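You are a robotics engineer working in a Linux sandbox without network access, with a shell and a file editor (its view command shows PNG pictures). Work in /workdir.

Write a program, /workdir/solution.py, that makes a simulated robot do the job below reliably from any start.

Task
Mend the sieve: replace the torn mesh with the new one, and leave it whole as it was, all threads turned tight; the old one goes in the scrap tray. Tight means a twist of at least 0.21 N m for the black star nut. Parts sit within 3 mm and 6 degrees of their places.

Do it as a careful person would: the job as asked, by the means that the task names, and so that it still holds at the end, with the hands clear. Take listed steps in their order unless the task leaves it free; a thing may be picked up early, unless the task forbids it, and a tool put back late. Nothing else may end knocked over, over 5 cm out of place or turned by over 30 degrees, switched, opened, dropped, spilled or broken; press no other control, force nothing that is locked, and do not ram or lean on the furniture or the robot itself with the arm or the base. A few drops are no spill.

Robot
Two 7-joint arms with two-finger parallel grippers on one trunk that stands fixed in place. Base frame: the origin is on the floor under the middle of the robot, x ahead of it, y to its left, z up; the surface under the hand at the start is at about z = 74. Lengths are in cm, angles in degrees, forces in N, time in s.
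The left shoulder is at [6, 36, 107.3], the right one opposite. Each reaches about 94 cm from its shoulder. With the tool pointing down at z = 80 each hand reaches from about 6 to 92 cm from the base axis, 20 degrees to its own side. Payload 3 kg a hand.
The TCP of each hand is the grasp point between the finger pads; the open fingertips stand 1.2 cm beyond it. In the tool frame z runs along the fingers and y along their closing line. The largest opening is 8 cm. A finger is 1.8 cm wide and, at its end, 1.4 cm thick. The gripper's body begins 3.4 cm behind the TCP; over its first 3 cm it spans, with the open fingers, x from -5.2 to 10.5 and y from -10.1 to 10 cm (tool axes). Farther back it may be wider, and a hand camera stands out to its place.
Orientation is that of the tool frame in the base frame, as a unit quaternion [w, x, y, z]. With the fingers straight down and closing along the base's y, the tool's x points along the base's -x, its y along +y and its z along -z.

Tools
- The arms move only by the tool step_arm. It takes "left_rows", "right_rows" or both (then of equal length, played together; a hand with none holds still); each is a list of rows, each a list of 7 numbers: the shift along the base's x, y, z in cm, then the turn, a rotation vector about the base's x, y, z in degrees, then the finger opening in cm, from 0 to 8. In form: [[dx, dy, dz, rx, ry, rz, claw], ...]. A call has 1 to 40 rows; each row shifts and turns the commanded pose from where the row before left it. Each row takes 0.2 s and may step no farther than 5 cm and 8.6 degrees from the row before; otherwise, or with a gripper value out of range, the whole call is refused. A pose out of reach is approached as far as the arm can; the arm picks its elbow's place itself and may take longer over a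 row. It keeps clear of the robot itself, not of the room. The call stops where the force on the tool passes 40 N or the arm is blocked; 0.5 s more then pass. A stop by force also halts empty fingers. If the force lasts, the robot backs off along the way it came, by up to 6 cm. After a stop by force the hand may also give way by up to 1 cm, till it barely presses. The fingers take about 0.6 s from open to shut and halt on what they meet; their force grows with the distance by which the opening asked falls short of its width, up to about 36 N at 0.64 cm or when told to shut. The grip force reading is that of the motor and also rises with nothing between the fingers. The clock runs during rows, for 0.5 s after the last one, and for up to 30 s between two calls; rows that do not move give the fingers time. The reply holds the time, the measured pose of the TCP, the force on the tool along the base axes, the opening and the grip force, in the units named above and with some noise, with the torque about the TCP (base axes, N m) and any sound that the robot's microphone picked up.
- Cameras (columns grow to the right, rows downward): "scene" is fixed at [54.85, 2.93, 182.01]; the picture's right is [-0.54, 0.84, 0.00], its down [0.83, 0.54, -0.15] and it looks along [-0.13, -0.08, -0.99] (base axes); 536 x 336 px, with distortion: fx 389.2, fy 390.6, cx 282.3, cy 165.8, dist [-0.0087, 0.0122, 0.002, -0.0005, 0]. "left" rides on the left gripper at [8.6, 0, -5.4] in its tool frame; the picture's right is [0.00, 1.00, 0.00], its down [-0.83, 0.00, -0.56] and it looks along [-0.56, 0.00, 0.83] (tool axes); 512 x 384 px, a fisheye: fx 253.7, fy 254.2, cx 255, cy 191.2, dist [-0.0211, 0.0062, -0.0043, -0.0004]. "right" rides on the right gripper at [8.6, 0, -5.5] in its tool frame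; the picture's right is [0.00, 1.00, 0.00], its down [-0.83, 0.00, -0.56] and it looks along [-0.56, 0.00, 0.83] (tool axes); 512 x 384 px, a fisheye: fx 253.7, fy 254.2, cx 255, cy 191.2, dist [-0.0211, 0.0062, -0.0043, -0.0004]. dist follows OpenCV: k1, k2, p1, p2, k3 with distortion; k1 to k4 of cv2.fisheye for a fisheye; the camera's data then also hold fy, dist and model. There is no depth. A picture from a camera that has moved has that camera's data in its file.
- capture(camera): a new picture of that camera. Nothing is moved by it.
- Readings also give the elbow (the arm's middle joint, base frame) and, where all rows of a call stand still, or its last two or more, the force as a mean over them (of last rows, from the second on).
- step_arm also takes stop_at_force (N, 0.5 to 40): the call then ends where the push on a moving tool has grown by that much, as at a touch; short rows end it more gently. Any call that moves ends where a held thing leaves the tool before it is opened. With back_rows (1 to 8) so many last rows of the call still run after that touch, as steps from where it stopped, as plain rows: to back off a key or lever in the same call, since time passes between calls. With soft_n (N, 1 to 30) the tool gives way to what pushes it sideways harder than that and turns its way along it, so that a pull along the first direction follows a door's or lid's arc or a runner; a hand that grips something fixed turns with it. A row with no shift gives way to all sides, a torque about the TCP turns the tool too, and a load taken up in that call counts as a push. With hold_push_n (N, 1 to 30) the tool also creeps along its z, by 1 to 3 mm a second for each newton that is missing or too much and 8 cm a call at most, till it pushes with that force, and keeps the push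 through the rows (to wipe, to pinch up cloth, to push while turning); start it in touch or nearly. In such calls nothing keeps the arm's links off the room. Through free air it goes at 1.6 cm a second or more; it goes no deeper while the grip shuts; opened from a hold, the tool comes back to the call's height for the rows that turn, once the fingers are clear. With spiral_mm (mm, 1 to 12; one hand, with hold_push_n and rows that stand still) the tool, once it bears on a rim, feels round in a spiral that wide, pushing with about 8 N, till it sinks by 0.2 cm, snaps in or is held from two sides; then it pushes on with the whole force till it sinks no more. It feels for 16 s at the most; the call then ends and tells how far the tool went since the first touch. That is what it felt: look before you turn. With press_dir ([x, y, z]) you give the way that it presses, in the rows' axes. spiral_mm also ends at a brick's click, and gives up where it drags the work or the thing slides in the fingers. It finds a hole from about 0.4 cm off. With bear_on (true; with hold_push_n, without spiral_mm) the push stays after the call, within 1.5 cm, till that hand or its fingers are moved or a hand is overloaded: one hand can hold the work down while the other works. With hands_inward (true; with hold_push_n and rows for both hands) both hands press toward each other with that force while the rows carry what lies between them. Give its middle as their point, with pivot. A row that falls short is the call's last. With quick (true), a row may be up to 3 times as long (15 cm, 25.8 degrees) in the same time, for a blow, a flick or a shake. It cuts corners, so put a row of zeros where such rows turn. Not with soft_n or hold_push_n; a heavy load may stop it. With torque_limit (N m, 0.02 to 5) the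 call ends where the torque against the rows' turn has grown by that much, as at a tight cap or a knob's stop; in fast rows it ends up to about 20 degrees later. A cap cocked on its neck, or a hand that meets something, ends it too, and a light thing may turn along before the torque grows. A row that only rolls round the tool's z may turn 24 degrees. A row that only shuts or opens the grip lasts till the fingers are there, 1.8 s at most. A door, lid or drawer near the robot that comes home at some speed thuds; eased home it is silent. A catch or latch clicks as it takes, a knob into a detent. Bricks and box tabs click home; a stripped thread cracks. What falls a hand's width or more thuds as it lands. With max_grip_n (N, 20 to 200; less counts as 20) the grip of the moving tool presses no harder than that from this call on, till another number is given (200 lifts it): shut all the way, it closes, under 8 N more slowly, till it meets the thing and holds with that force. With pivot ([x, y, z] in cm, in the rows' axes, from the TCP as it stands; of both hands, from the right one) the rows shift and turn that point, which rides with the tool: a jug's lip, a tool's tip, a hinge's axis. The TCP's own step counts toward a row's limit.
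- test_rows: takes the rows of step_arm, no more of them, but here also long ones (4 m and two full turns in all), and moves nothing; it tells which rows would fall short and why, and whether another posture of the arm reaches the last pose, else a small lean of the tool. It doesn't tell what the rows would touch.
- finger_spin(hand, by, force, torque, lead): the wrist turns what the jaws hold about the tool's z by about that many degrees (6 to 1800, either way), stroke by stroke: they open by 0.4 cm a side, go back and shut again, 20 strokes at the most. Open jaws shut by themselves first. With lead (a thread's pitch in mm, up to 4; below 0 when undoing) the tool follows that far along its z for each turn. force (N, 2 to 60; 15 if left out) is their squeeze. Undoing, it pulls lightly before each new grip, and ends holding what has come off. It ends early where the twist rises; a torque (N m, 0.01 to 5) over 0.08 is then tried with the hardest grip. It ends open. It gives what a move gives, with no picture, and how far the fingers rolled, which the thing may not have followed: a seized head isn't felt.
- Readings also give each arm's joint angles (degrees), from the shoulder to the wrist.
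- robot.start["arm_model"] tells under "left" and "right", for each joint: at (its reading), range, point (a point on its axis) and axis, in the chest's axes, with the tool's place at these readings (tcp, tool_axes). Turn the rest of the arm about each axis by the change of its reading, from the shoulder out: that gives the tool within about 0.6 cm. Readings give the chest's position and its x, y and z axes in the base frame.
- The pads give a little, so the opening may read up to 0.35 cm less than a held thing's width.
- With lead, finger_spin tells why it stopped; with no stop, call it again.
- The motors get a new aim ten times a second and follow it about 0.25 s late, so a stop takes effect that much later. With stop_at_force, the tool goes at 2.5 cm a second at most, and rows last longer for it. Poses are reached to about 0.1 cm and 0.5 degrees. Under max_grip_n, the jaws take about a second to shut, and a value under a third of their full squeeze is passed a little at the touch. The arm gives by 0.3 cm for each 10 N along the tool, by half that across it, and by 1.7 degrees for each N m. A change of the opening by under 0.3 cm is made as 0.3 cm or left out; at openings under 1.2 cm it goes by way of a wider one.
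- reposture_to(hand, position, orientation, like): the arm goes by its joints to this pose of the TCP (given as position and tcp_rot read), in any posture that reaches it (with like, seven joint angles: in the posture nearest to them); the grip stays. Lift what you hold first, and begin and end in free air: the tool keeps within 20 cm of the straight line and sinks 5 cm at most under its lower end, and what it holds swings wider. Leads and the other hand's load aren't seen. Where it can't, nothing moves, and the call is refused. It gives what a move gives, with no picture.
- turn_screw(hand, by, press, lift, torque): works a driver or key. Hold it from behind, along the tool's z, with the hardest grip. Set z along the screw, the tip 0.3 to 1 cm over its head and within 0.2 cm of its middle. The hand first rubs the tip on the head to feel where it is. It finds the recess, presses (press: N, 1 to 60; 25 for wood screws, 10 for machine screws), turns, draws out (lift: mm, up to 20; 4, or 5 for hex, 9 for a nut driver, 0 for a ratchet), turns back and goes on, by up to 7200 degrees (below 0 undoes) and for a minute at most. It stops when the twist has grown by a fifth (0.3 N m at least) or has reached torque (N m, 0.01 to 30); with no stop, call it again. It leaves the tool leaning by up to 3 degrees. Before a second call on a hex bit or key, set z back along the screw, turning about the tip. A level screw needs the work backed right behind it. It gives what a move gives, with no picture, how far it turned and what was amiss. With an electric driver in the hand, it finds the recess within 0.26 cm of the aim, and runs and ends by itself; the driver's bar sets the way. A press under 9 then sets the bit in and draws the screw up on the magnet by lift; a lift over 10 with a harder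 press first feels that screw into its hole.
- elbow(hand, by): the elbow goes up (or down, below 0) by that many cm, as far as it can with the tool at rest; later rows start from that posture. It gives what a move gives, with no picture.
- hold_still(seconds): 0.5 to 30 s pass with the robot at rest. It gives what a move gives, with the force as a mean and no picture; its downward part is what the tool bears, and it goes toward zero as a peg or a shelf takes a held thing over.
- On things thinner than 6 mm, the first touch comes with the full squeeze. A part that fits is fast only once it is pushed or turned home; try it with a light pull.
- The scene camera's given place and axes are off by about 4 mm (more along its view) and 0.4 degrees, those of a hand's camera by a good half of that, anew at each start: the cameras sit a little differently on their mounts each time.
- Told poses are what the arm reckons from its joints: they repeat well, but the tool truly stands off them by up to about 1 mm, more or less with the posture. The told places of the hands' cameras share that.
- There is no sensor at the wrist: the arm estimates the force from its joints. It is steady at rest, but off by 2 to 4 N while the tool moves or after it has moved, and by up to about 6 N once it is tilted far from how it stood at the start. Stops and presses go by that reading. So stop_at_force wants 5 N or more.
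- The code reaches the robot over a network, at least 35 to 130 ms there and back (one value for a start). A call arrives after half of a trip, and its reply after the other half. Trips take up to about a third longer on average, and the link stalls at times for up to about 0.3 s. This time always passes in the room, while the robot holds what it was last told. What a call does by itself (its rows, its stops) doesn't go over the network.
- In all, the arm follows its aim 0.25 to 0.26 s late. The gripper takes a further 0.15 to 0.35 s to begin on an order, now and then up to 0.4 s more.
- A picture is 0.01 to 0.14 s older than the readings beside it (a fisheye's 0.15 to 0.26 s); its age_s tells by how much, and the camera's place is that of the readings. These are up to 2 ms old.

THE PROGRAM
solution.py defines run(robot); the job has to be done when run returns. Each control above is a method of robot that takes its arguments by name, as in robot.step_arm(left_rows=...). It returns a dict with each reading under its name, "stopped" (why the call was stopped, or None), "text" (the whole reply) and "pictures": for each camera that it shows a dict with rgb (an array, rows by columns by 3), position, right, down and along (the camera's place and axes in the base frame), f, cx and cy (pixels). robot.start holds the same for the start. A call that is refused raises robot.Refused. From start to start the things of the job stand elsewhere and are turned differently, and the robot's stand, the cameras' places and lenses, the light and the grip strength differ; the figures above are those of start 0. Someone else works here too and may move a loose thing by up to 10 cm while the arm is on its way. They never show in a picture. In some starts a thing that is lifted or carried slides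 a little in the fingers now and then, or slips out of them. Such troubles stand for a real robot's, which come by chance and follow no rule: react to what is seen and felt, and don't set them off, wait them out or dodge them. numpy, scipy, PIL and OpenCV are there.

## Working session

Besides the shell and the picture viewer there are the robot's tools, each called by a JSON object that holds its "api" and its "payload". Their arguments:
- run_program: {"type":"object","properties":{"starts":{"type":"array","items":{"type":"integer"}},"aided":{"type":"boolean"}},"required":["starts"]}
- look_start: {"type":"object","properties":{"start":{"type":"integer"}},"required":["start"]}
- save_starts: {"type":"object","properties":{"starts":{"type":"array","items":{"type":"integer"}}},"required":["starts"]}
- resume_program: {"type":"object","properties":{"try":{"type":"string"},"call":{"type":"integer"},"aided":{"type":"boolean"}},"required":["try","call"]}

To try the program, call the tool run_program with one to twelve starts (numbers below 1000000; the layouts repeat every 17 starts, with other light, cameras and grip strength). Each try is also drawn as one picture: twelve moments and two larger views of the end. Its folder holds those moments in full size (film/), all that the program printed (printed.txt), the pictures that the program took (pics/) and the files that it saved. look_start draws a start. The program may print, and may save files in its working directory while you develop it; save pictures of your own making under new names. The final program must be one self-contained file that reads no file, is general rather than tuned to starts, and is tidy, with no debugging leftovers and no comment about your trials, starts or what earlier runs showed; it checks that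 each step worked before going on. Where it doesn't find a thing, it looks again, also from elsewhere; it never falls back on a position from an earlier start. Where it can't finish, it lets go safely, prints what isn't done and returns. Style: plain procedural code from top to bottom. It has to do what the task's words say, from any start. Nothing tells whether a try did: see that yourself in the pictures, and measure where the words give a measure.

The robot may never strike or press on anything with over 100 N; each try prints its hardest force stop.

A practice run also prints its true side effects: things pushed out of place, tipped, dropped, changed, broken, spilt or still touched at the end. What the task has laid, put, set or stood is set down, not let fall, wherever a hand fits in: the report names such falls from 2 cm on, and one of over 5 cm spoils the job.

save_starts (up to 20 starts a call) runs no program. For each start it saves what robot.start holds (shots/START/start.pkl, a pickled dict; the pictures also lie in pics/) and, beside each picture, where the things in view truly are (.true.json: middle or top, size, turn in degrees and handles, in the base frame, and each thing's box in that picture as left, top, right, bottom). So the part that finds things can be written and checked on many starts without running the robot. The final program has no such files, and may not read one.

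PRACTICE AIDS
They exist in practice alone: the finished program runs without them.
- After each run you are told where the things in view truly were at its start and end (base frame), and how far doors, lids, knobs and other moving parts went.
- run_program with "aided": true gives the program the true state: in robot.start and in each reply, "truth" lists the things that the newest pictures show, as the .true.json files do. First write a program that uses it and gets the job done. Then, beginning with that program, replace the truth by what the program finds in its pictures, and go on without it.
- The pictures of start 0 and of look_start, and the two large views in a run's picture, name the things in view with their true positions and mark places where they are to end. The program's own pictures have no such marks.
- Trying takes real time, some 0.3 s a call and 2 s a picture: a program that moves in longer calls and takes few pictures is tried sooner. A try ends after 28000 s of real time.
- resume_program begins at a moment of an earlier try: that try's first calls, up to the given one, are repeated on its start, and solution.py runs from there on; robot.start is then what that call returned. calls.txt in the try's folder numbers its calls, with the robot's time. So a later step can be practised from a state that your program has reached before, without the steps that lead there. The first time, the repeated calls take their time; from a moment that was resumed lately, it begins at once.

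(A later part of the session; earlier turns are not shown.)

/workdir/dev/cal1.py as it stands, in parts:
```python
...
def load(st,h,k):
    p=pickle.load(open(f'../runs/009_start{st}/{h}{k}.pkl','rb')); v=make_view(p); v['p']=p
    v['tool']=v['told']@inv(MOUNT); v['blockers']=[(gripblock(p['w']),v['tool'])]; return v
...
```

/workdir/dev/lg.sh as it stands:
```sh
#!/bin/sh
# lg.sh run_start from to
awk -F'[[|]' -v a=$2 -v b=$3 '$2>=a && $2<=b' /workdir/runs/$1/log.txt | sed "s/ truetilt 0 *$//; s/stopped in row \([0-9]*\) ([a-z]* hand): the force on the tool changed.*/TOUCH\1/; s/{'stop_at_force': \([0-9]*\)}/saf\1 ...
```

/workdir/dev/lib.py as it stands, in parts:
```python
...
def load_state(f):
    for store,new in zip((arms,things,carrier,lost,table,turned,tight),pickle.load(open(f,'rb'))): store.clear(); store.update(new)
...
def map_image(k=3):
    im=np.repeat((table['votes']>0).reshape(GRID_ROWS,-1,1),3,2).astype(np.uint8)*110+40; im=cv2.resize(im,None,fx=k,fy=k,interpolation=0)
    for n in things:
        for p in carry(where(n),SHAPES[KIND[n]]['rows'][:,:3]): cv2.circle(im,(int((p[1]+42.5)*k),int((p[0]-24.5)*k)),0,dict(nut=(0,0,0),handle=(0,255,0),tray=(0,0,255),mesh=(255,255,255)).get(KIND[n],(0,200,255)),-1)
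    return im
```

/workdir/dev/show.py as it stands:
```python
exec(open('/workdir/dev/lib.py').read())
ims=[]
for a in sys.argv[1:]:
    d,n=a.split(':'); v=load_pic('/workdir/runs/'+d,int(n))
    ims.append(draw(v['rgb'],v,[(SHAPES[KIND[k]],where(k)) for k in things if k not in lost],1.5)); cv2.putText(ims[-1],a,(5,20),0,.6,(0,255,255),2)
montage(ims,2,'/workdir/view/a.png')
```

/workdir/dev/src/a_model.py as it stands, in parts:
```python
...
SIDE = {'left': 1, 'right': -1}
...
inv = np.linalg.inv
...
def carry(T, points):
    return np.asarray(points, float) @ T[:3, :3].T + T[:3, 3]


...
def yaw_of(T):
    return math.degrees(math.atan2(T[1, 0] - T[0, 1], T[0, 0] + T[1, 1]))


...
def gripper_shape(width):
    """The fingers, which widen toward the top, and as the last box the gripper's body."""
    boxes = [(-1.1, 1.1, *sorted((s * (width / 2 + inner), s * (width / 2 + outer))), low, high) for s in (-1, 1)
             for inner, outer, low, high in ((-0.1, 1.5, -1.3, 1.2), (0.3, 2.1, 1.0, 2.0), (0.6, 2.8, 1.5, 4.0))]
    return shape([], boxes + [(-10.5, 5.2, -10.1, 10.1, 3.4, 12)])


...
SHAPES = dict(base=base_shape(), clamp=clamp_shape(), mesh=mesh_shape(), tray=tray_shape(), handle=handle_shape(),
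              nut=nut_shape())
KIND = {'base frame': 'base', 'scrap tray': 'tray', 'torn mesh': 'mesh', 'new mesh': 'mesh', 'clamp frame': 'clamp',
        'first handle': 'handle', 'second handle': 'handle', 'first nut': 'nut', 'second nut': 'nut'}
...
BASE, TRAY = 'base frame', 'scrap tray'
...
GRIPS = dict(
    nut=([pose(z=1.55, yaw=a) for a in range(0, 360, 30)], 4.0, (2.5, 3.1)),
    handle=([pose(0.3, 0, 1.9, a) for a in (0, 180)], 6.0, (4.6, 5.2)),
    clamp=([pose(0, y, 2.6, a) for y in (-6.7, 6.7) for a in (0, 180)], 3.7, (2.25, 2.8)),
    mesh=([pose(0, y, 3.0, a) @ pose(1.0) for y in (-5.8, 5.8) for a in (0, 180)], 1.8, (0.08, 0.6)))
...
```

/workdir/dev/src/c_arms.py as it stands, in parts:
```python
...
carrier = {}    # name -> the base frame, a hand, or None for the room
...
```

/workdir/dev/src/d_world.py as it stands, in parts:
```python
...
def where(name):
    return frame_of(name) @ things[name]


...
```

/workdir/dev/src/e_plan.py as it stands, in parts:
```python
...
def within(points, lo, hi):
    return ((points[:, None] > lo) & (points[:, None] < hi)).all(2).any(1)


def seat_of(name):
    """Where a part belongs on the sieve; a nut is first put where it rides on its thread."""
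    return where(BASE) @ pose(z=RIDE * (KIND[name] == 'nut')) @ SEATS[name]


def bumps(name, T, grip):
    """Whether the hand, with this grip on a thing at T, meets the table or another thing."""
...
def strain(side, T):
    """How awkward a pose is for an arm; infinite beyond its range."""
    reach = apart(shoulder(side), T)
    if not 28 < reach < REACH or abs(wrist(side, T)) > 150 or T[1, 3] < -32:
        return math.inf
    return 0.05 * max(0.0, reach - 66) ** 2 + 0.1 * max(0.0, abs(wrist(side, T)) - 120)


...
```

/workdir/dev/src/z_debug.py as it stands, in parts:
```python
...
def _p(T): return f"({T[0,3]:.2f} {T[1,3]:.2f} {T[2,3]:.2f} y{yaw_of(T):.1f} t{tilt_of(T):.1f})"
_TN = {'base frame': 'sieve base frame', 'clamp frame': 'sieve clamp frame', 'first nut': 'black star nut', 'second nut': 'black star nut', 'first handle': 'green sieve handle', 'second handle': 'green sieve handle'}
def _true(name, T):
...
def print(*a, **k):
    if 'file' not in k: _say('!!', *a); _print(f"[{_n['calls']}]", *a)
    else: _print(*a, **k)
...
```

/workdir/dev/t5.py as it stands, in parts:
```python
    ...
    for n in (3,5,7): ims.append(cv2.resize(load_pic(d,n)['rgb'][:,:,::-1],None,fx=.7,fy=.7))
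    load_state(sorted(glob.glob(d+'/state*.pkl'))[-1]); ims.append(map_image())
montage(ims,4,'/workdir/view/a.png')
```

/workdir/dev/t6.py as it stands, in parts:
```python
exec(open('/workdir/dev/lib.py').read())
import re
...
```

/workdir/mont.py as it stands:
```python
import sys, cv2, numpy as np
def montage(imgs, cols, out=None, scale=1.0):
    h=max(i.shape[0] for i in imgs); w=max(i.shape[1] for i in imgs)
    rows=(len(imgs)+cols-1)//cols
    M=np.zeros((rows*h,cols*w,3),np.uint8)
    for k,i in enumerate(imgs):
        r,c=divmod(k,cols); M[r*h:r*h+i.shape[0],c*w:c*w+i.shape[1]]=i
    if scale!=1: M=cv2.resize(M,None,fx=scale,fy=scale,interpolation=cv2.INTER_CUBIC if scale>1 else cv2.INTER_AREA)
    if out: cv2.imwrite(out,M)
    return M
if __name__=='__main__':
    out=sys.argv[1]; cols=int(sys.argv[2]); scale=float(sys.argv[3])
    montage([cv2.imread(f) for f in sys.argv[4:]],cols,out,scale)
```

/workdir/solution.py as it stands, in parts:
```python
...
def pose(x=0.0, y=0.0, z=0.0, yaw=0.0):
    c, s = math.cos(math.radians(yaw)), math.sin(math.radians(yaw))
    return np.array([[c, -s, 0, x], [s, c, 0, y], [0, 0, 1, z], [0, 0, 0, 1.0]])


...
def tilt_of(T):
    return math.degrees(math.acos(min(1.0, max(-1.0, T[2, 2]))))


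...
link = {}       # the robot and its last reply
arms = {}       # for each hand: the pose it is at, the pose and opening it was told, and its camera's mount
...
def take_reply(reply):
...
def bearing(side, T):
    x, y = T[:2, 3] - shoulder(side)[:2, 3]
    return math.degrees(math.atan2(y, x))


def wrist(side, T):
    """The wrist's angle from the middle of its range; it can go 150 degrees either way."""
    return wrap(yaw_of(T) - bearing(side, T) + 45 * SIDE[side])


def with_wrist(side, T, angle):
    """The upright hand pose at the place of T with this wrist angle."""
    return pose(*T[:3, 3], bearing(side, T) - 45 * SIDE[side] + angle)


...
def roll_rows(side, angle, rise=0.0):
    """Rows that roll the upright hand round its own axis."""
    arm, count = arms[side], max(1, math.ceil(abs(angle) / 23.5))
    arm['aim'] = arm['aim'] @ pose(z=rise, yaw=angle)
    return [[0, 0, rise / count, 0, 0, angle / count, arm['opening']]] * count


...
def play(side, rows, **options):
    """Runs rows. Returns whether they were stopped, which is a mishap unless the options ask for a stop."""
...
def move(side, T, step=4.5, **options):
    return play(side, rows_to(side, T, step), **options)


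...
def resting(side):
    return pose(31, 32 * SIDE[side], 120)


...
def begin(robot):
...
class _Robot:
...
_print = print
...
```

```bash
cd /workdir && cat > dev/t7.py <<'EOF'
exec(open('/workdir/dev/lib.py').read())
ims=[]
for st in (3,9,16,11,6,10,2,4):
    d=f'/workdir/runs/017_start{st}'
    load_state(sorted(glob.glob(d+'/state*.pkl'))[-1]); ims.append(map_image(3)); cv2.putText(ims[-1],str(st),(5,20),0,.6,(0,255,255),2)
    print(st,{n:(np.round(where(n)[:2,3],1).tolist(),round(yaw_of(where(n)))) for n in things if carrier[n]!=BASE})
    if st in (3,9,16):
        n={3:'second nut',9:'second nut',16:'second handle'}[st]
        T=where(n)
        for side in SIDE:
            for g in GRIPS[KIND[n]][0][:6]:
                hand,body=T@g,gripper_shape(GRIPS[KIND[n]][1]); room=np.array([[0.2,0.2,0]]*6+[[1,1,0.3]])
                hits=[o for o in things if o!=n and within(carry(inv(hand)@where(o),np.r_[SHAPES[KIND[o]]['rows'][:,:3],SHAPES[KIND[o]]['face']]),body['lo']-room,body['hi']+room).any()]
                print('  ',side,round(yaw_of(hand)),round(strain(side,hand),1),round(strain(side,seat_of(n)@g),1),hits, bumps(n,T,g))
montage(ims,4,'/workdir/view/a.png')
EOF
python dev/t7.py; dev/lg.sh 017_start6 262 282; dev/lg.sh 017_start10 105 114
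```

```text
3 {'base frame': ([60.3, 15.1], 111), 'scrap tray': ([59.7, -18.1], 110), 'torn mesh': ([59.7, -18.0], 109), 'second nut': ([53.0, -2.1], -76)}
   left -76 0.0 0.0 ['new mesh', 'clamp frame', 'second handle'] True
   left -46 0.0 0.0 ['new mesh', 'clamp frame', 'second handle'] True
   left -16 0.0 0.0 ['new mesh', 'clamp frame', 'second handle'] True
   left 14 0.0 0.0 ['new mesh', 'clamp frame'] True
   left 44 0.8 0.4 ['clamp frame'] True
   left 74 inf inf ['clamp frame', 'second handle'] True
   right -76 inf 4.4 ['new mesh', 'clamp frame', 'second handle'] True
   right -46 0.7 1.4 ['new mesh', 'clamp frame', 'second handle'] True
   right -16 0.0 1.4 ['new mesh', 'clamp frame', 'second handle'] True
   right 14 0.0 1.4 ['new mesh', 'clamp frame'] True
   right 44 0.0 1.4 ['clamp frame'] True
   right 74 0.0 1.4 ['clamp frame', 'second handle'] True
9 {'base frame': ([61.5, 11.5], 100), 'scrap tray': ([53.8, -20.6], 81), 'torn mesh': ([53.8, -20.6], 81), 'second nut': ([50.0, -3.0], -87)}
   left -87 0.0 0.0 ['new mesh', 'clamp frame', 'second handle'] True
   left -57 0.0 0.0 ['new mesh', 'clamp frame', 'second handle'] True
   left -27 0.0 0.0 ['scrap tray', 'new mesh', 'clamp frame'] True
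   left 3 0.0 0.0 ['scrap tray', 'clamp frame'] True
   left 33 0.0 0.0 ['clamp frame'] True
   left 63 3.0 2.7 ['clamp frame', 'second handle'] True
   right -87 inf inf ['new mesh', 'clamp frame', 'second handle'] True
   right -57 1.9 1.1 ['new mesh', 'clamp frame', 'second handle'] True
   right -27 0.0 0.3 ['scrap tray', 'new mesh', 'clamp frame'] True
   right 3 0.0 0.3 ['scrap tray', 'clamp frame'] True
   right 33 0.0 0.3 ['clamp frame'] True
   right 63 0.0 0.3 ['clamp frame', 'second handle'] True
16 {'base frame': ([49.6, 3.7], 68), 'scrap tray': ([57.5, -27.6], 69), 'torn mesh': ([57.5, -27.7], 69), 'second handle': ([42.1, -25.0], -112), 'first nut': ([62.0, 21.0], -132), 'second nut': ([40.1, -18.1], -127)}
   left -112 1.3 0.0 ['scrap tray'] True
   left 68 inf inf ['scrap tray'] True
   right -112 inf inf ['scrap tray'] True
   right 68 0.0 0.0 ['scrap tray'] True
11 {'base frame': ([55.0, 17.9], 112), 'scrap tray': ([52.0, -15.1], 91), 'new mesh': ([52.5, 58.8], 19), 'first handle': ([39.0, 19.0], -158), 'second handle': ([67.0, 1.0], -68), 'first nut': ([41.9, 33.0], 140), 'second nut': ([43.9, 2.0], -85)}
6 {'base frame': ([55.7, 16.4], 118), 'scrap tray': ([51.8, -11.9], 91), 'torn mesh': ([51.7, -12.0], 90), 'first nut': ([43.0, 34.1], -28), 'second nut': ([68.2, -1.0], 15)}
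10 {'base frame': ([46.3, 12.9], 94), 'scrap tray': ([48.3, -14.5], 66), 'new mesh': ([54.7, 41.6], 115), 'first nut': ([35.0, 30.1], -50), 'second nut': ([47.0, 2.4], -154)}
2 {'base frame': ([63.5, 16.9], 73), 'scrap tray': ([62.6, -18.7], 59), 'torn mesh': ([62.6, -18.7], 59)}
4 {'base frame': ([53.7, 6.4], 77), 'scrap tray': ([47.9, -22.2], 95), 'torn mesh': ([48.0, -22.3], 95)}
[262|476s] see second handle [0.96] (42.90 7.97 74.03 y-151.5 t0.5) err [0.01 0.01 0.04] y-0.5
[263|478s] step r n2 [42.58 7.83 78.22] aim (42.66 7.83 78.33 y28.5 t0.0) F[-0.6 -0.2 0.7] w6.04 j3 43.6 
[264|478s] see second handle [0.93] (42.92 7.98 74.04 y-151.0 t0.6) err [0.03 0.01 0.06] y-0.0
[265|480s] step r n5 [42.64 7.94 75.94] aim (42.74 7.86 76.00 y28.7 t0.1) F[-0.3 1.1 0.3] w6.04 j3 40.9 saf7 
[266|482s] step r n1 [42.73 7.94 75.97] aim (42.74 7.86 76.00 y28.7 t0.1) F[0.8 0.7 0.5] w4.96 j3 40.9 
[267|484s] step r n7 [42.75 7.88 86.4] aim (42.74 7.86 86.45 y28.7 t0.1) F[0.7 1.3 -0.9] w4.96 j3 52.9 
[268|487s] step r n13 [60.58 7.38 86.83] aim (60.51 7.26 86.91 y118.4 t0.6) F[0.0 -0.1 -0.3] w4.96 j3 57.5 
[269|487s] load second handle [0.92 0.93] (0.15 0.01 -1.92 y179.8 t0.2) err [-0.03 -0.09 0.02] y0.0 truetilt 1
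[269|487s] see base [0.67] (55.64 16.42 74.00 y118.4 t0.0) err [0.24 0.11 0. ] y0.4
[270|489s] step r n1 [60.42 7.53 85.8] aim (60.44 7.40 85.88 y118.8 t0.5) F[0.6 0.8 -1.0] w4.96 j3 56.7 
[271|489s] load second handle [0.85 0.85] (0.15 0.02 -1.92 y179.8 t0.1) err [ 0.02 -0.07 0.09] y-0.5
[271|489s] see base [0.65] (55.63 16.41 74.00 y118.4 t0.0) err [ 0.23 0.11 -0. ] y0.4
[272|490s] step r n1 [60.51 7.49 85.3] aim (60.51 7.42 85.43 y118.7 t0.2) F[0.2 0.9 0.3] w4.96 j3 56.2 
[273|491s] step r n2 [60.53 7.46 85.16] aim (60.52 7.33 84.41 y118.7 t0.3) F[0.8 1.3 0.9] w4.96 j3 56.0 saf7 TOUCH2
[274|493s] step r n2 [60.54 7.44 85.16] aim (60.52 7.33 84.41 y118.7 t0.3) F[-0.5 1.4 1.4] w4.96 j3 55.9 saf7 TOUCH2
[275|499s] step r n3 [60.18 7.41 81.84] aim (60.54 7.44 85.16 y118.7 t0.3) F[0.0 -0.5 2.0] w4.96 j3 52.9 {'hold_push_n': 8 'spiral_mm': 4} stopped in row 3 (right hand): 
[276|499s] load second handle [0.87 0.88] (0.14 -0.00 -1.93 y-180.0 t0.3) err [ 0.03 -0.05 0.05] y-0.3
[277|501s] step r n1 [60.2 7.41 81.84] aim (60.18 7.41 81.70 y118.7 t0.3) F[0.1 -0.3 3.1] w4.96 j3 53.0 saf7 
[278|502s] step r n1 [60.19 7.38 81.66] aim (60.18 7.41 81.74 y118.7 t0.3) F[0.3 0.6 0.2] w5.64 j3 52.8 
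[279|503s] step r n3 [60.19 7.33 88.66] aim (60.18 7.41 88.74 y118.7 t0.3) F[-0.6 0.7 0.6] w5.64 j3 56.6 
[280|503s] see second handle [0.95] (60.18 7.45 80.13 y-61.6 t6.6) err [ 0. -0.1 0.04] y-0.6 truetilt 7 
[280|503s] search right base [0.49 0.23 0.2 0.19] 0.49 (55.63 16.43 74.01 y118.4 t0.3)
[280|503s] see base [0.6] (55.65 16.38 74.00 y118.4 t0.0) err [ 0.25 0.08 -0. ] y0.4
[280|503s] STEP put_on first nut
[281|508s] step r n15 [46.3 -10.64 103.15] aim (31.00 -32.00 120.00 y0.0 t0.0) F[0.5 1.0 1.7] w5.64 j3 114.6 stopped in row 9 (right hand): the arm was blocked (forearm o
[281|508s] !! Trying again: stopped in row 9 (right hand): the arm was blocked (forearm on something outside); the commanded pose is now the measured one
[282|509s] step r n8 [45.58 -11.06 103.69] aim (31.00 -32.00 120.00 y0.0 t0.0) F[0.6 -0.4 0.4] w5.64 j3 120.1 stopped in row 2 (right hand): the arm was blocked (forearm 
[282|509s] !! Trying again: stopped in row 2 (right hand): the arm was blocked (forearm on something outside); the commanded pose is now the measured one
[105|231s] step l n17 [47.37 2.61 85.47] aim (47.34 2.57 85.36 y136.0 t0.0) F[-0.1 0.4 -0.1] w4.03 j3 -101.2 
[106|231s] see base [0.74] (46.24 12.55 74.01 y95.1 t0.0) err [-0.06 0.05 0.01] y0.1
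[106|231s] see second nut [0.69] (47.11 2.48 82.07 y-14.0 t0.0) err [-0.09 0.08 0.07] y-2.0
[107|234s] step l n4 [47.1 2.51 83.61] aim (47.05 2.49 83.57 y135.8 t0.0) F[0.9 -0.4 -0.1] w2.91 j3 -103.5 
[108|236s] step l n10 [47.11 2.52 83.72] aim (47.05 2.49 83.64 y-4.2 t0.0) F[0.6 0.2 -0.2] w2.91 j3 -115.7 
[109|238s] step l n3 [47.11 2.49 84.39] aim (47.05 2.49 84.34 y-4.2 t0.0) F[1.2 1.9 -1.3] w2.91 j3 -114.6 
[110|238s] see base [0.74] (46.34 12.89 73.93 y94.4 t0.7) err [ 0.08 0.3 -0.08] y-0.6
[111|239s] step l n1 [47.05 2.51 85.63] aim (47.05 2.49 85.58 y-4.2 t0.0) F[0.0 0.2 -0.9] w2.91 j3 -112.7 
[112|240s] elbo l n0 [47.05 2.43 85.71] aim (47.05 2.49 85.58 y-4.2 t0.0) F[0.0 0.3 0.1] w2.91 j3 -126.0 {'hand': 'left' 'by': 20} 
[112|240s] STEP take_off second nut
[113|242s] step l n9 [35.89 -4.27 85.54] aim (34.97 -4.97 80.71 y32.9 t0.4) F[-0.1 0.0 -0.6] w2.91 j3 -113.1 
[113|242s] !! Trying again: the left hand fell short
[114|243s] step l n4 [35.74 -4.4 85.64] aim (34.97 -4.96 80.71 y29.5 t0.4) F[0.4 1.5 -1.6] w2.91 j3 -112.9 
[114|243s] !! Trying again: the left hand fell short
```

View /workdir/view/a.png

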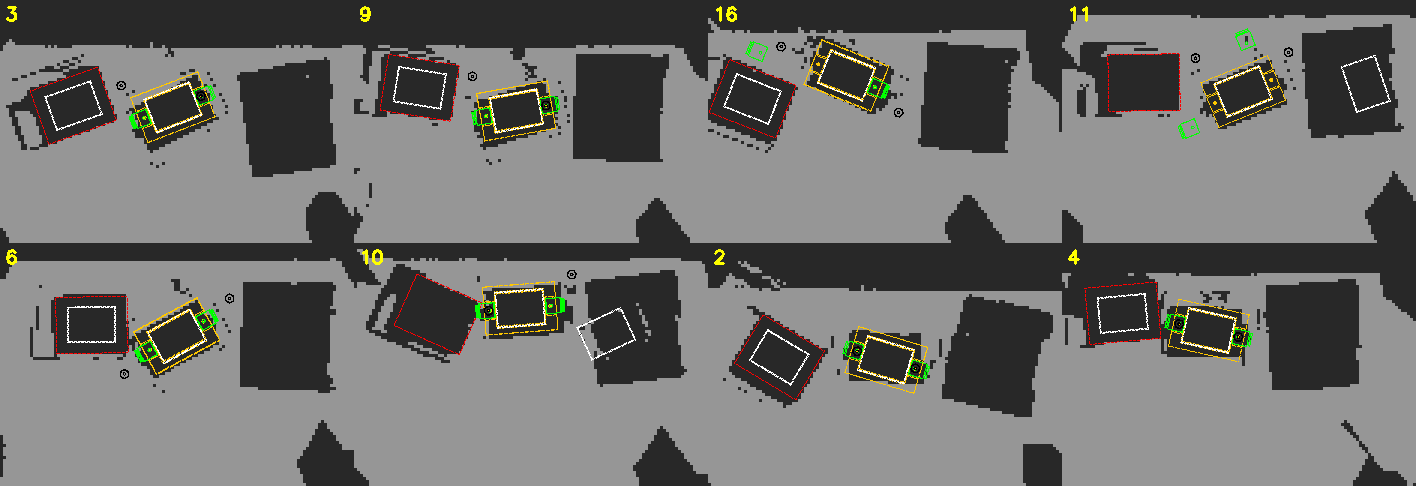

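```bash
cd /workdir && for s in 10 6 2 4 3; do echo == $s; grep -o '^\[[0-9]*|.*j3 [-0-9.]*' runs/017_start$s/log.txt | awk '{n=$1; sub(/\|.*/,"",n); print substr(n,2) $3 ":" int($NF)}' | awk 'NR%3==0' | tr '\n' ' ' | cut -c1-1500; echo; done; dev/lg.sh 017_start10 8 40 140 | grep -v see; python - <<'EOF'
import pickle
s=pickle.load(open('/workdir/shots/10/start.pkl','rb'))
for j in s['arm_model']['left']['joints'] if 'joints' in s['arm_model']['left'] else [s['arm_model']['left']]: print(j)
print(s['left_joint angles'], s['right_joint angles'])
EOF
```

```text
== 10
4l:14 10l:6 14l:0 18l:-10 22l:-25 26l:-33 30l:-40 34l:-48 38l:-51 42l:-54 46l:-55 50l:-58 54l:-58 58l:-74 62l:-79 66l:-63 70l:-142 75l:-117 79l:-103 83l:-103 87l:-103 91l:-104 95l:-104 99l:-103 103l:-103 107l:-103 111l:-112 114l:-112 117l:-112 120l:-112 123r:-2 

== 6
4l:22 9l:28 14l:-19 18l:-31 22l:-41 26l:-51 30l:-58 34l:-64 38l:-67 42l:-69 46l:-65 50l:-29 54l:-6 58l:-31 62l:-9 66l:-11 70l:-12 74l:-14 78l:-16 82l:-16 86l:-16 90l:-18 94l:-20 98l:-55 102l:25 106l:23 110l:18 114r:44 120r:39 124r:41 128r:21 131r:24 136r:47 140r:42 144r:27 147r:32 151l:21 156l:15 160l:12 163l:14 168l:16 172l:20 177l:21 180l:20 184l:10 189l:8 193l:15 198l:14 202l:17 207l:13 211l:15 214l:14 220l:11 224l:13 229l:15 233l:13 237l:10 242r:38 245r:57 250r:56 254r:53 257r:53 261r:48 266r:40 270r:56 274r:55 278r:52 282r:120 285r:137 288l:10 

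== 2
4l:24 9l:23 14l:-23 18l:-26 22l:-29 26l:-32 30l:-35 34l:-39 38l:-41 42l:-44 46l:-46 50l:-48 54l:-47 58l:-28 62l:-4 66l:-9 71l:6 75l:3 79l:2 83l:0 87l:-1 91l:-4 95l:-5 99l:-7 103l:-7 107l:-10 111l:-10 115l:-12 119l:-40 123l:-12 126l:-14 131l:5 135l:-1 139l:-7 142l:-13 146r:22 152r:40 157r:35 160r:20 164r:17 168r:0 173l:-19 176l:-18 180l:-18 184l:-23 189l:-18 193l:-11 197l:-10 201l:-39 206l:-34 210l:-20 215l:-20 219l:-22 224l:-21 228l:-19 232l:-19 236l:-20 241l:-17 244l:-25 249l:-22 253l:-24 258l:-25 262l:-44 267l:-22 271l:-21 275r:22 280r:17 284r:34 289r:32 293r:15 298l:-15 301l:-29 306l:-27 310l:-30 315l:-29 319l:-24 323l:-21 327l:-16 331l:-12 335l:-10 339l:-8 343l:-4 347l:-3 351l:-1 356l:0 362l:2 368l:6 374l:11 380l:14 386l:17 392l:20 398l:23 404l:27 410l:29 416l:32 421l:33 424l:30 427r:33 432r:26 436r:34 441r:33 445r:14 450l:117 454l:113 458l:113 462l:112 466l:112 470l:112 474l:111 478l:111 482l:111 486l:111 491l:113 496l:114 502l:116 508l:117 514l:119 520l:121 526l:123 532l:124 538l:127 544l:129 550l:131 556l:134 562l:136 567l:137 570l:110 575r:14 

== 4
4l:24 9l:26 14l:-14 18l:-20 22l:-24 26l:-29 30l:-35 34l:-39 38l:-43 42l:-47 46l:-50 50l:-53 54l:-55 58l:-48 62l:-36 66l:-9 70l:-38 74l:-13 78l:-15 82l:-16 86l:-17 90l:-18 94l:-19 98l:-20 102l:-21 106l:-21 110l:-57 114l:17 118l:14 122l:6 127r:65 133r:39 136r:43 140r:24 144r:44 149r:43 152r:45 156r:40 160r:46 164l:13 168l:15 172l:9 176l:11 181l:13 184l:16 189l:14 193l:17 198l:1 201l:13 207l:12 211l:11 215l:11 220l:9 223l:18 228l:17 232l:18 236r:102 241r:113 245r:115 250r:117 254r:121 259r:126 263r:109 268r:113 272r:30 277l:5 280l:22 285l:20 289l:23 294l:56 298l:59 302l:60 306l:62 310l:63 314l:64 318l:65 322l:33 326l:24 331l:26 335l:28 341l:32 347l:35 353l:38 359l:42 365l:45 371l:47 377l:50 383l:53 389l:56 395l:57 401l:59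 406l:61 409l:17 414r:132 417r:120 422r:123 426r:114 431l:119 435l:111 439l:110 443l:110 447l:110 451l:110 455l:110 459l:109 463l:109 468l:111 472l:113 478l:114 484l:115 490l:116 496l:118 502l:119 508l:121 514l:123 520l:125 526l:127 532l:130 538l:132 544l:134 547l:128 550l:104 555r:29 

== 3
4l:23 9l:28 14l:-27 18l:-34 22l:-40 26l:-45 30l:-49 34l:-53 38l:-56 42l:-59 46l:-53 50l:-36 54l:-13 58l:-40 62l:-6 66l:-8 70l:-9 74l:-10 78l:-12 82l:-13 86l:-13 90l:-15 94l:-15 98l:-51 102l:-25 106l:-22 110l:-17 115l:0 118l:-12 122l:-12 126l:-21 130r:41 136r:43 140r:38 144r:34 147r:35 151l:-45 156l:-35 160l:-32 163l:-36 167l:-22 172l:-19 175l:-24 180l:-20 185l:-18 189l:-14 193l:-13 197l:-16 202l:-21 208l:-15 212l:-17 215l:-19 221l:-14 225l:-16 230l:-22 235l:-22 239l:-25 244l:-21 247l:-28 252l:-25 256l:-27 260l:-36 265l:-26 269l:-28 274l:-24 278l:-30 282r:36 286r:38 291r:40 295r:38 298r:37 302l:-34 307l:-17 311l:-33 316l:-30 320l:-36 324l:-5 328l:0 332l:5 336l:11 340l:18 344l:24 348l:30 352l:-3 356l:-12 361l:-9 365l:-7 371l:-3 377l:0 383l:3 389l:6 395l:9 401l:13 407l:16 413l:19 419l:22 425l:25 431l:28 435l:34 438l:24 

[8|21s] step l n9 [46.98 24.54 89.88] aim (46.85 24.56 89.85 y-130.6 t0.0) F[-0.9 -0.2 -0.5] w4.0 j3 7.0 
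[10|22s] step l n2 [46.9 24.44 84.73] aim (46.80 24.48 84.67 y-130.8 t0.0) F[0.6 -0.1 0.9] w4.0 j3 6.8 
[12|25s] step l n4 [46.68 24.4 82.88] aim (46.61 24.43 82.91 y-130.8 t0.0) F[0.3 0.4 -0.3] w2.91 j3 6.4 
[13|27s] step l n9 [46.67 24.45 82.97] aim (46.61 24.43 82.99 y79.2 t0.0) F[-1.6 4.0 1.1] w2.91 j3 -20.3 
[14|31s] step l n14 [46.66 24.41 84.77] aim (46.61 24.43 84.73 y-130.9 t0.0) F[-1.1 0.3 -0.9] w4.0 j3 0.0 
[16|34s] step l n4 [46.65 24.24 82.95] aim (46.53 24.23 82.92 y-131.1 t0.0) F[-1.4 0.6 0.6] w2.82 j3 -4.1 
[17|36s] step l n9 [46.61 24.3 83.03] aim (46.55 24.23 82.99 y78.9 t0.0) F[-0.5 2.8 1.6] w2.82 j3 -33.6 
[18|40s] step l n14 [46.64 24.19 84.8] aim (46.55 24.23 84.81 y-131.2 t0.0) F[0.2 0.3 -0.7] w4.03 j3 -10.6 
[20|43s] step l n4 [46.55 24.14 83.06] aim (46.44 24.17 83.04 y-131.3 t0.0) F[-0.3 0.2 0.8] w2.79 j3 -15.3 
[21|45s] step l n9 [46.49 24.18 83.14] aim (46.45 24.17 83.11 y78.7 t0.0) F[-1.1 3.5 0.7] w2.79 j3 -47.6 
[22|50s] step l n14 [46.47 24.11 84.97] aim (46.45 24.17 84.88 y-131.3 t0.0) F[-1.1 -0.4 -0.5] w3.97 j3 -25.7 
[24|52s] step l n4 [46.44 24.03 83.09] aim (46.36 24.04 83.03 y-131.5 t0.0) F[-1.3 0.6 -0.1] w2.91 j3 -23.5 
[25|54s] step l n9 [46.44 24.05 83.19] aim (46.36 24.04 83.11 y78.5 t0.0) F[-0.4 1.4 0.5] w2.91 j3 -60.1 
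[26|59s] step l n14 [46.45 23.96 85.03] aim (46.36 24.04 84.96 y-131.5 t0.0) F[0.5 0.1 0.2] w4.03 j3 -33.0 
[28|61s] step l n4 [46.36 23.98 83.2] aim (46.27 23.96 83.12 y-131.6 t0.0) F[0.2 0.1 -0.8] w2.82 j3 -33.6 
[29|64s] step l n9 [46.39 23.94 83.27] aim (46.27 23.96 83.19 y78.4 t0.0) F[0.7 3.7 -3.4] w2.82 j3 -67.3 
[30|68s] step l n14 [46.36 23.94 85.12] aim (46.29 23.96 85.03 y-131.6 t0.0) F[0.0 0.4 0.1] w4.03 j3 -40.5 
[32|71s] step l n4 [46.34 23.79 83.29] aim (46.26 23.80 83.17 y-131.8 t0.0) F[0.3 0.4 -0.1] w2.73 j3 -39.2 
[33|73s] step l n9 [46.3 23.79 83.37] aim (46.26 23.80 83.26 y78.2 t0.0) F[-0.5 3.3 -0.1] w2.7 j3 -71.0 
[34|77s] step l n14 [46.32 23.87 85.18] aim (46.26 23.80 85.10 y-131.9 t0.0) F[-0.4 1.3 -0.5] w4.0 j3 -48.0 
[36|79s] step l n4 [46.24 23.57 83.29] aim (46.15 23.54 83.24 y-132.1 t0.0) F[0.1 1.0 0.3] w2.91 j3 -42.4 
[37|82s] step l n9 [46.22 23.55 83.37] aim (46.15 23.54 83.32 y77.9 t0.0) F[-0.1 2.7 -0.5] w2.88 j3 -72.6 
[38|86s] step l n14 [46.2 23.57 85.31] aim (46.15 23.54 85.19 y-132.2 t0.0) F[0.3 0.8 -0.4] w4.0 j3 -51.5 
[40|88s] step l n4 [46.19 23.31 83.38] aim (46.12 23.31 83.33 y-132.5 t0.0) F[-1.6 1.1 0.5] w2.91 j3 -45.3 
{'at': [6.05, -22.88, 8.65, 142.79, 3.88, 59.91, 12.07], 'range': [[-164.0, 164.0], [-99.0, 99.0], [-164.0, 164.0], [6.0, 174.0], [-164.0, 164.0], [-33.0, 179.0], [-209.0, 119.0]], 'point': [[6.0, 36.0, 0.0], [6.0, 36.0, 0.0], [-6.22, 37.29, 29.11], [1.13, 35.27, 32.29], [37.53, 26.9, 20.15], [37.53, 26.9, 20.15], [46.14, 25.06, 9.45]], 'axis': [[0.0, 0.0, -1.0], [0.1053, 0.9944, 0.0], [0.3866, -0.0409, -0.9213], [0.242, 0.9685, 0.0585], [-0.846, 0.1811, 0.5014], [0.2093, 0.9779, 0.0], [0.0, 0.0, 1.0]], 'slides': [False, False, False, False, False, False, False], 'tcp': [46.14, 25.06, -0.55], 'tool_axes': [[-1.0,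 0.0002, 0.0], [0.0002, 1.0, 0.0], [0.0, 0.0, -1.0]]}
[6.0, -22.9, 8.7, 142.8, 3.9, 59.9, 12.1] [18.6, 3.0, 4.8, 120.7, -0.3, 56.3, 23.5]
```

```bash
cd /workdir && dev/lg.sh 017_start11 164 180 200; python dev/show.py 017_start11:175 017_start11:177 2>&1 | tail -3; ls runs/017_start11 | head -5; grep -n "slipped" -B4 runs/017_start*/log.txt | grep "step" | sed 's/runs.017_//; s/log.txt-[0-9]*-//' | cut -c1-230
```

```text
[164|320s] step r n2 [67.12 0.73 87.99] aim (67.10 0.70 88.00 y111.6 t0.8) F[0.7 -1.4 -0.5] w5.65 j3 42.2 
[165|323s] step r n14 [30.95 -32.01 119.94] aim (31.00 -32.00 120.00 y0.0 t0.0) F[1.6 0.1 -0.7] w5.65 j3 21.9 
[166|326s] step l n11 [48.87 15.38 87.04] aim (48.80 15.40 87.14 y-68.0 t0.0) F[-0.1 -2.9 -1.0] w3.64 j3 -47.2 
[167|326s] see base [0.81] (55.16 17.93 74.01 y111.8 t0.0) err [0.06 0.03 0.01] y-0.2
[167|326s] see clamp [0.9] (55.16 17.92 77.51 y111.8 t0.1) err [0.06 0.02 0.06] y-0.2
[168|328s] step l n2 [48.97 15.48 82.37] aim (48.94 15.44 82.51 y-68.2 t0.0) F[-0.5 -2.3 -0.1] w3.64 j3 -39.7 
[169|328s] see base [0.8] (55.16 17.94 74.05 y111.8 t0.0) err [0.06 0.04 0.05] y-0.2
[169|328s] see clamp [0.89] (55.17 17.93 77.55 y111.8 t0.2) err [0.07 0.03 0.1 ] y-0.2
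[170|330s] step l n5 [49.01 15.4 80.16] aim (48.92 15.41 80.19 y-68.1 t0.3) F[0.5 -3.6 0.6] w3.64 j3 -35.2 saf7 
[171|331s] step l n1 [49.01 15.4 80.15] aim (48.92 15.41 80.19 y-68.1 t0.3) F[-0.4 -4.1 2.0] w2.56 j3 -34.6 
[172|332s] step l n5 [49.02 15.43 85.11] aim (48.92 15.41 87.14 y-68.1 t0.3) F[1.1 -1.0 -0.3] w0.0 j3 -44.8 stopped in row 4 (left hand): the held thing left the tool; the commanded pose is now the me
[172|332s] !! Trying again: the clamp slipped out of the fingers
[173|334s] step l n1 [49.02 15.42 85.14] aim (49.02 15.43 85.11 y-68.2 t0.2) F[1.0 -1.2 0.0] w0.79 j3 -44.9 
[174|334s] step l n1 [49.03 15.41 87.96] aim (49.02 15.43 88.00 y-68.2 t0.2) F[0.3 -1.8 -1.3] w0.79 j3 -49.8 
[175|336s] step l n4 [54.03 20.21 93.03] aim (54.04 20.18 93.00 y-62.8 t0.0) F[1.7 -2.6 0.3] w0.79 j3 -55.5 
[176|336s] search left clamp [0.91 0.91 0.6 0.94 0.55 0.6 0.64 0.46] 0.94 (56.50 18.64 74.11 y112.0 t2.4)
[177|339s] step l n3 [55.32 20.84 91.97] aim (55.39 20.88 92.00 y-63.6 t0.0) F[0.5 -2.4 -0.4] w0.79 j3 -53.1 
[178|339s] see clamp [0.88] (56.60 18.71 73.40 y112.1 t5.9) err [ 1.74 0.85 -4.06] y0.1
[178|339s] !! Stopped as there is no room for the clamp. Not done: take the clamp frame off; put the torn mesh in the scrap tray; put the new mesh on; put the clamp frame on; put the first handle on; 
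[179|369s] step l n9 [31.08 32.07 120.01] aim (31.00 32.00 120.00 y0.0 t0.0) F[0.9 -1.5 -0.9] w0.79 j3 -18.8 
[180|370s] step r n1 [30.96 -32.01 119.95] aim (31.00 -32.00 120.00 y0.0 t0.0) F[1.0 -1.5 -2.0] w5.65 j3 22.0 
[180|370s] END {'first nut': 2460 'second nut': 2460} [-0.13 0.05 -0.72 0.05 -0.1 -0.05]
                        ~~~~~~~~^^^^^^^^^^^^^^^^^^^^^^^^^^^
  File "<string>", line 21, in load_pic
ValueError: '/workdir/runs/017_start11/s0175.pkl' is not in list
calls.txt
film
film.png
log.txt
pics
start11/[170|330s]   step l n5 [49.01, 15.4, 80.16] aim (48.92 15.41 80.19 y-68.1 t0.3) F[0.5, -3.6, 0.6] w3.64 j3 -35.2 {'stop_at_force': 7} 
start11/[171|331s]   step l n1 [49.01, 15.4, 80.15] aim (48.92 15.41 80.19 y-68.1 t0.3) F[-0.4, -4.1, 2.0] w2.56 j3 -34.6  
start11/[172|332s]   step l n5 [49.02, 15.43, 85.11] aim (48.92 15.41 87.14 y-68.1 t0.3) F[1.1, -1.0, -0.3] w0.0 j3 -44.8  stopped in row 4 (left hand): the held thing left the tool; the commanded pose is now the measured one
start3/[171|329s]   step l n5 [56.74, 11.98, 79.03] aim (56.77 12.02 78.98 y-63.1 t0.2) F[-0.7, -1.9, -1.9] w1.76 j3 -19.2 {'stop_at_force': 7} 
start3/[172|330s]   step l n1 [56.74, 11.97, 78.99] aim (56.77 12.02 78.98 y-63.1 t0.2) F[-0.3, -2.1, -1.7] w0.23 j3 -19.2  
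start3/[173|331s]   step l n6 [56.76, 11.91, 84.85] aim (56.77 12.02 87.46 y-63.1 t0.2) F[1.0, 0.0, -0.4] w0.0 j3 -22.6  stopped in row 5 (left hand): the held thing left the tool; the commanded pose is now the measured one
start3/[210|376s]   step l n5 [70.63, 49.24, 77.91] aim (70.58 49.30 77.89 y-146.9 t0.2) F[0.3, -0.2, -0.8] w1.83 j3 -14.2 {'stop_at_force': 7} 
start3/[211|378s]   step l n1 [70.63, 49.23, 77.92] aim (70.58 49.30 77.89 y-146.9 t0.2) F[-0.2, -0.3, -1.0] w0.23 j3 -14.3  
start3/[212|379s]   step l n7 [70.64, 49.3, 86.36] aim (70.58 49.30 87.58 y-146.9 t0.2) F[0.2, -1.0, -0.1] w0.0 j3 -17.5  stopped in row 7 (left hand): the held thing left the tool; the commanded pose is now the measured one
start6/[209|390s]   step l n5 [71.15, 17.81, 76.65] aim (71.13 17.83 76.69 y-62.4 t0.2) F[0.3, 1.1, -0.8] w3.75 j3 12.8 {'stop_at_force': 7} 
start6/[210|391s]   step l n1 [71.16, 17.85, 76.65] aim (71.13 17.83 76.69 y-62.4 t0.2) F[-0.8, 1.9, 2.4] w2.57 j3 12.7  
start6/[211|394s]   step l n7 [71.2, 17.81, 87.13] aim (71.13 17.83 87.15 y-62.4 t0.2) F[0.0, 0.8, 1.1] w0.0 j3 15.4  stopped in row 7 (left hand): the held thing left the tool; the commanded pose is now the measured one
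start9/[203|379s]   step l n5 [55.1, 43.82, 77.96] aim (55.18 43.81 78.00 y-62.6 t0.0) F[2.8, -0.8, -1.0] w1.84 j3 -20.6 {'stop_at_force': 7} 
start9/[204|380s]   step l n1 [55.09, 43.83, 77.94] aim (55.18 43.81 78.00 y-62.6 t0.0) F[1.7, 1.4, -1.8] w0.22 j3 -20.6  
start9/[205|382s]   step l n7 [55.09, 43.78, 85.8] aim (55.18 43.81 87.55 y-62.6 t0.0) F[-0.5, 0.5, 0.0] w0.0 j3 -29.0  stopped in row 6 (left hand): the held thing left the tool; the commanded pose is now the measured one
```

```bash
cd /workdir && cat mk.sh dev/ed.py && cat > dev/x2.py <<'EOF'
def run(robot):
    robot = _Robot(robot); begin(robot)
    def rep(tag, side):
        r = link['reply']; _print(tag, f"t{r['t']:.1f}", r[side+'_position'], round(yaw_of(arms[side]['at']),1), round(tilt_of(arms[side]['at']),1), r[side+'_joint angles'], r[side+'_elbow'], r['stopped'])
    def rp(side, T):
        x, y, z, w = Rotation.from_matrix(T[:3, :3] @ np.diag([-1, 1, -1])).as_quat()
        like = [-bearing(side, T), 10, 0, 120, 0, 57, wrist(side, T) - 45 * SIDE[side]]
        try:
            take_reply(robot.reposture_to(hand=side, position=T[:3, 3].tolist(), orientation=[w, x, y, z], like=like))
            arms[side]['aim'] = arms[side]['at']
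        except robot.Refused as e: _print('refused', e)
        rep('rp', side)
    rep('start', 'left')
    rp('right', resting('right')); _print(link['reply']['text'])
    move('left', with_wrist('left', pose(47, 3, 88), -70)); rep('m', 'left')
    for k in range(5):
        play('left', roll_rows('left', 210)); rep('+', 'left'); play('left', roll_rows('left', -210)); rep('-', 'left')
    rp('left', arms['left']['aim'])
    for k in range(4):
        play('left', roll_rows('left', -70)); rep('+', 'left'); play('left', roll_rows('left', 70)); rep('-', 'left')
    rp('left', arms['left']['aim'])
    for p, a in (((35, -5, 88), 0), ((32, 5, 88), 100), ((45, -25, 88), -140), ((80, 20, 88), 140), ((36, 40, 88), -140), ((60, 75, 88), 140)):
        try: move('left', with_wrist('left', pose(*p), a))
        except Mishap as e: _print(e)
        rep('m', 'left'); rp('left', with_wrist('left', pose(*p), a))
    rp('left', resting('left'))
    rp('right', with_wrist('right', pose(43, 8, 92), 30))
    rp('right', resting('right'))
    rp('right', with_wrist('right', pose(65, -25, 92), -130))
    rp('right', resting('right'))
    rp('left', with_wrist('left', pose(65, 5, 92), -130))
EOF
./mk.sh dev/x2.py; tail -3 solution.py
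```

```text
#!/bin/sh
cd /workdir
if [ "$1" = final ]; then cat dev/src/[a-y]_*.py > solution.py; else cat dev/src/[a-z]_*.py $1 > solution.py; fi
python -m py_compile solution.py && wc -l solution.py
def sub(f,a,b):
    s=open('/workdir/dev/src/'+f).read(); assert s.count(a)==1,(f,a,s.count(a)); open('/workdir/dev/src/'+f,'w').write(s.replace(a,b))
def swap(f,start,end,new):
    s=open('/workdir/dev/src/'+f).read(); a=s.index(start); b=s.index(end,a+1) if end else len(s); open('/workdir/dev/src/'+f,'w').write(s[:a]+new+s[b:])
1432 solution.py
    rp('right', with_wrist('right', pose(65, -25, 92), -130))
    rp('right', resting('right'))
    rp('left', with_wrist('left', pose(65, 5, 92), -130))
```

{"api": "run_program", "payload": {"starts": [10], "aided": true}}

```text
start 10: the program ran to its end; ended at 117 s after 40 calls; force stops 0; side effects: none; picture: runs/018_start10/film.png
truly, at the start (base frame, cm): sieve base frame middle [47.6, 14.4, 78.6], turned -85.0 degrees; new mesh middle [54.4, 41.6, 76.4], turned 115.0 degrees; sieve clamp frame middle [47.6, 14.4, 78.9], turned -85.0 degrees; green sieve handle middle [46.6, 26.1, 81.3], turned 95.0 degrees; green sieve handle middle [48.6, 2.8, 81.3], turned -85.0 degrees; black star nut middle [46.8, 24.5, 82.1], turned -85.0 degrees; black star nut middle [48.4, 4.4, 82.1], turned -85.0 degrees; torn mesh middle [47.6, 14.4, 77.5], turned -85.0 degrees; scrap tray top [48.3, -15.6, 74.4], turned -113.0 degrees; scrap tray middle [48.3, -15.6, 75.7], turned -113.0 degrees; mesh board middle [52.4, 50.5, 75.1], turned -83.0 degrees
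truly, at the end (base frame, cm): sieve base frame middle [47.6, 14.4, 78.6], turned -85.0 degrees; new mesh middle [54.4, 41.6, 76.4], turned 115.0 degrees; sieve clamp frame middle [47.6, 14.4, 78.9], turned -85.0 degrees; green sieve handle middle [46.6, 26.1, 81.3], turned 95.0 degrees; green sieve handle middle [48.6, 2.8, 81.3], turned -85.0 degrees; black star nut middle [46.8, 24.5, 82.1], turned -85.0 degrees; black star nut middle [48.4, 4.4, 82.1], turned -85.0 degrees; torn mesh middle [47.6, 14.4, 77.5], turned -85.0 degrees; scrap tray top [48.3, -15.6, 74.4], turned -113.0 degrees; scrap tray middle [48.3, -15.6, 75.7], turned -113.0 degrees
176.1] [20.7, 29.3, 135.68] None
- t45.2 [47.05, 3.0, 87.96] -153.5 0.2 [20.2, 14.8, 18.1, 131.9, -7.9, 34.4, -109.2] [19.8, 28.2, 135.91] None
+ t46.4 [47.03, 3.0, 88.0] 135.8 0.3 [12.2, 15.6, 26.0, 131.9, -12.3, 34.6, -176.7] [20.51, 29.19, 135.7] None
- t47.5 [47.06, 3.01, 87.95] -153.3 0.2 [21.5, 14.7, 16.9, 131.9, -7.2, 34.4, -109.5] [19.69, 28.0, 135.89] None
rp t48.3 [47.06, 3.01, 87.96] -153.9 0.2 [21.4, 14.7, 17.0, 131.9, -7.3, 34.4, -110.0] [19.69, 28.0, 135.89] None
m t50.3 [35.05, -4.97, 88.0] -99.2 0.1 [38.0, 11.2, 16.2, 136.9, -5.8, 32.5, -40.4] [15.63, 25.61, 136.8] None
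rp t51.1 [35.05, -4.97, 87.99] -99.5 0.2 [37.9, 11.2, 16.3, 136.9, -5.6, 32.5, -40.8] [15.61, 25.6, 136.7] None
m t54.2 [32.07, 5.0, 88.01] 5.0 0.0 [39.3, -2.4, 10.8, 155.4, 0.9, 26.9, 54.4] [10.3, 30.5, 139.21] None
rp t55.2 [32.05, 5.0, 87.99] 4.7 0.1 [39.3, -2.3, 10.8, 155.3, 0.8, 27.0, 54.1] [10.3, 30.5, 139.21] None
m t61.8 [44.92, -24.99, 88.07] 117.5 0.4 [29.7, 50.5, 37.8, 81.5, -33.5, 59.2, -168.0] [28.31, 17.5, 122.4] None
rp t63.1 [45.05, -25.01, 88.08] 117.7 0.2 [44.3, 44.7, 17.0, 82.4, -14.3, 54.9, -177.3] [24.19, 14.8, 124.19] None
m t71.6 [79.77, 20.27, 88.01] 82.9 0.1 [38.7, 58.6, -42.3, 69.4, 38.9, 65.8, 78.0] [33.0, 21.49, 118.5] None
rp t73.0 [80.05, 20.03, 88.02] 82.9 0.2 [25.1, 52.4, -19.5, 69.4, 17.6, 61.0, 87.0] [34.11, 25.89, 120.4] None
m t80.1 [35.76, 39.8, 88.02] -177.6 0.1 [1.1, -19.6, -11.0, 173.8, -8.2, 25.7, -179.4] [3.1, 37.59, 139.79] None
rp t81.5 [35.97, 40.0, 88.01] -177.4 0.1 [19.6, -21.6, -35.4, 172.5, -26.9, 28.1, -167.2] [2.49, 42.31, 139.21] None
m t89.8 [59.99, 74.97, 87.98] 131.0 0.3 [5.9, 46.9, -49.9, 97.7, 41.9, 56.2, 71.0] [33.2, 39.51, 125.01] None
rp t91.6 [60.0, 74.96, 88.0] 130.8 0.2 [-26.3, 33.9, -10.7, 99.9, 8.3, 47.1, 89.9] [27.2, 48.19, 129.01] None
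rp t94.9 [30.96, 32.01, 119.96] 0.2 0.3 [9.3, -56.4, -0.1, 145.3, -0.2, 91.1, 9.5] [-15.5, 39.49, 131.68] None
rp t99.6 [43.04, 7.99, 91.97] 124.7 0.3 [-21.2, 81.9, 92.7, 114.9, -81.3, 89.1, -30.9] [38.11, -39.61, 112.11] None
rp t104.3 [30.96, -31.98, 119.99] 0.1 0.3 [13.4, -56.5, -2.6, 145.2, -2.0, 91.1, 11.7] [-15.1, -41.42, 131.6] None
rp t108.3 [64.99, -25.05, 91.97] -74.5 0.2 [-101.8, -79.1, 89.5, 109.9, 79.7, 86.7, 43.0] [20.4, -7.29, 113.39] None
rp t112.3 [30.94, -32.01, 119.98] 0.1 0.3 [13.4, -56.6, -2.6, 145.3, -2.1, 91.1, 11.8] [-15.2, -41.4, 131.58] None
rp t117.2 [64.97, 5.02, 92.02] 157.4 0.2 [18.7, 30.1, 10.3, 99.6, -6.9, 50.7, -170.6] [27.22, 27.3, 130.6] None
```

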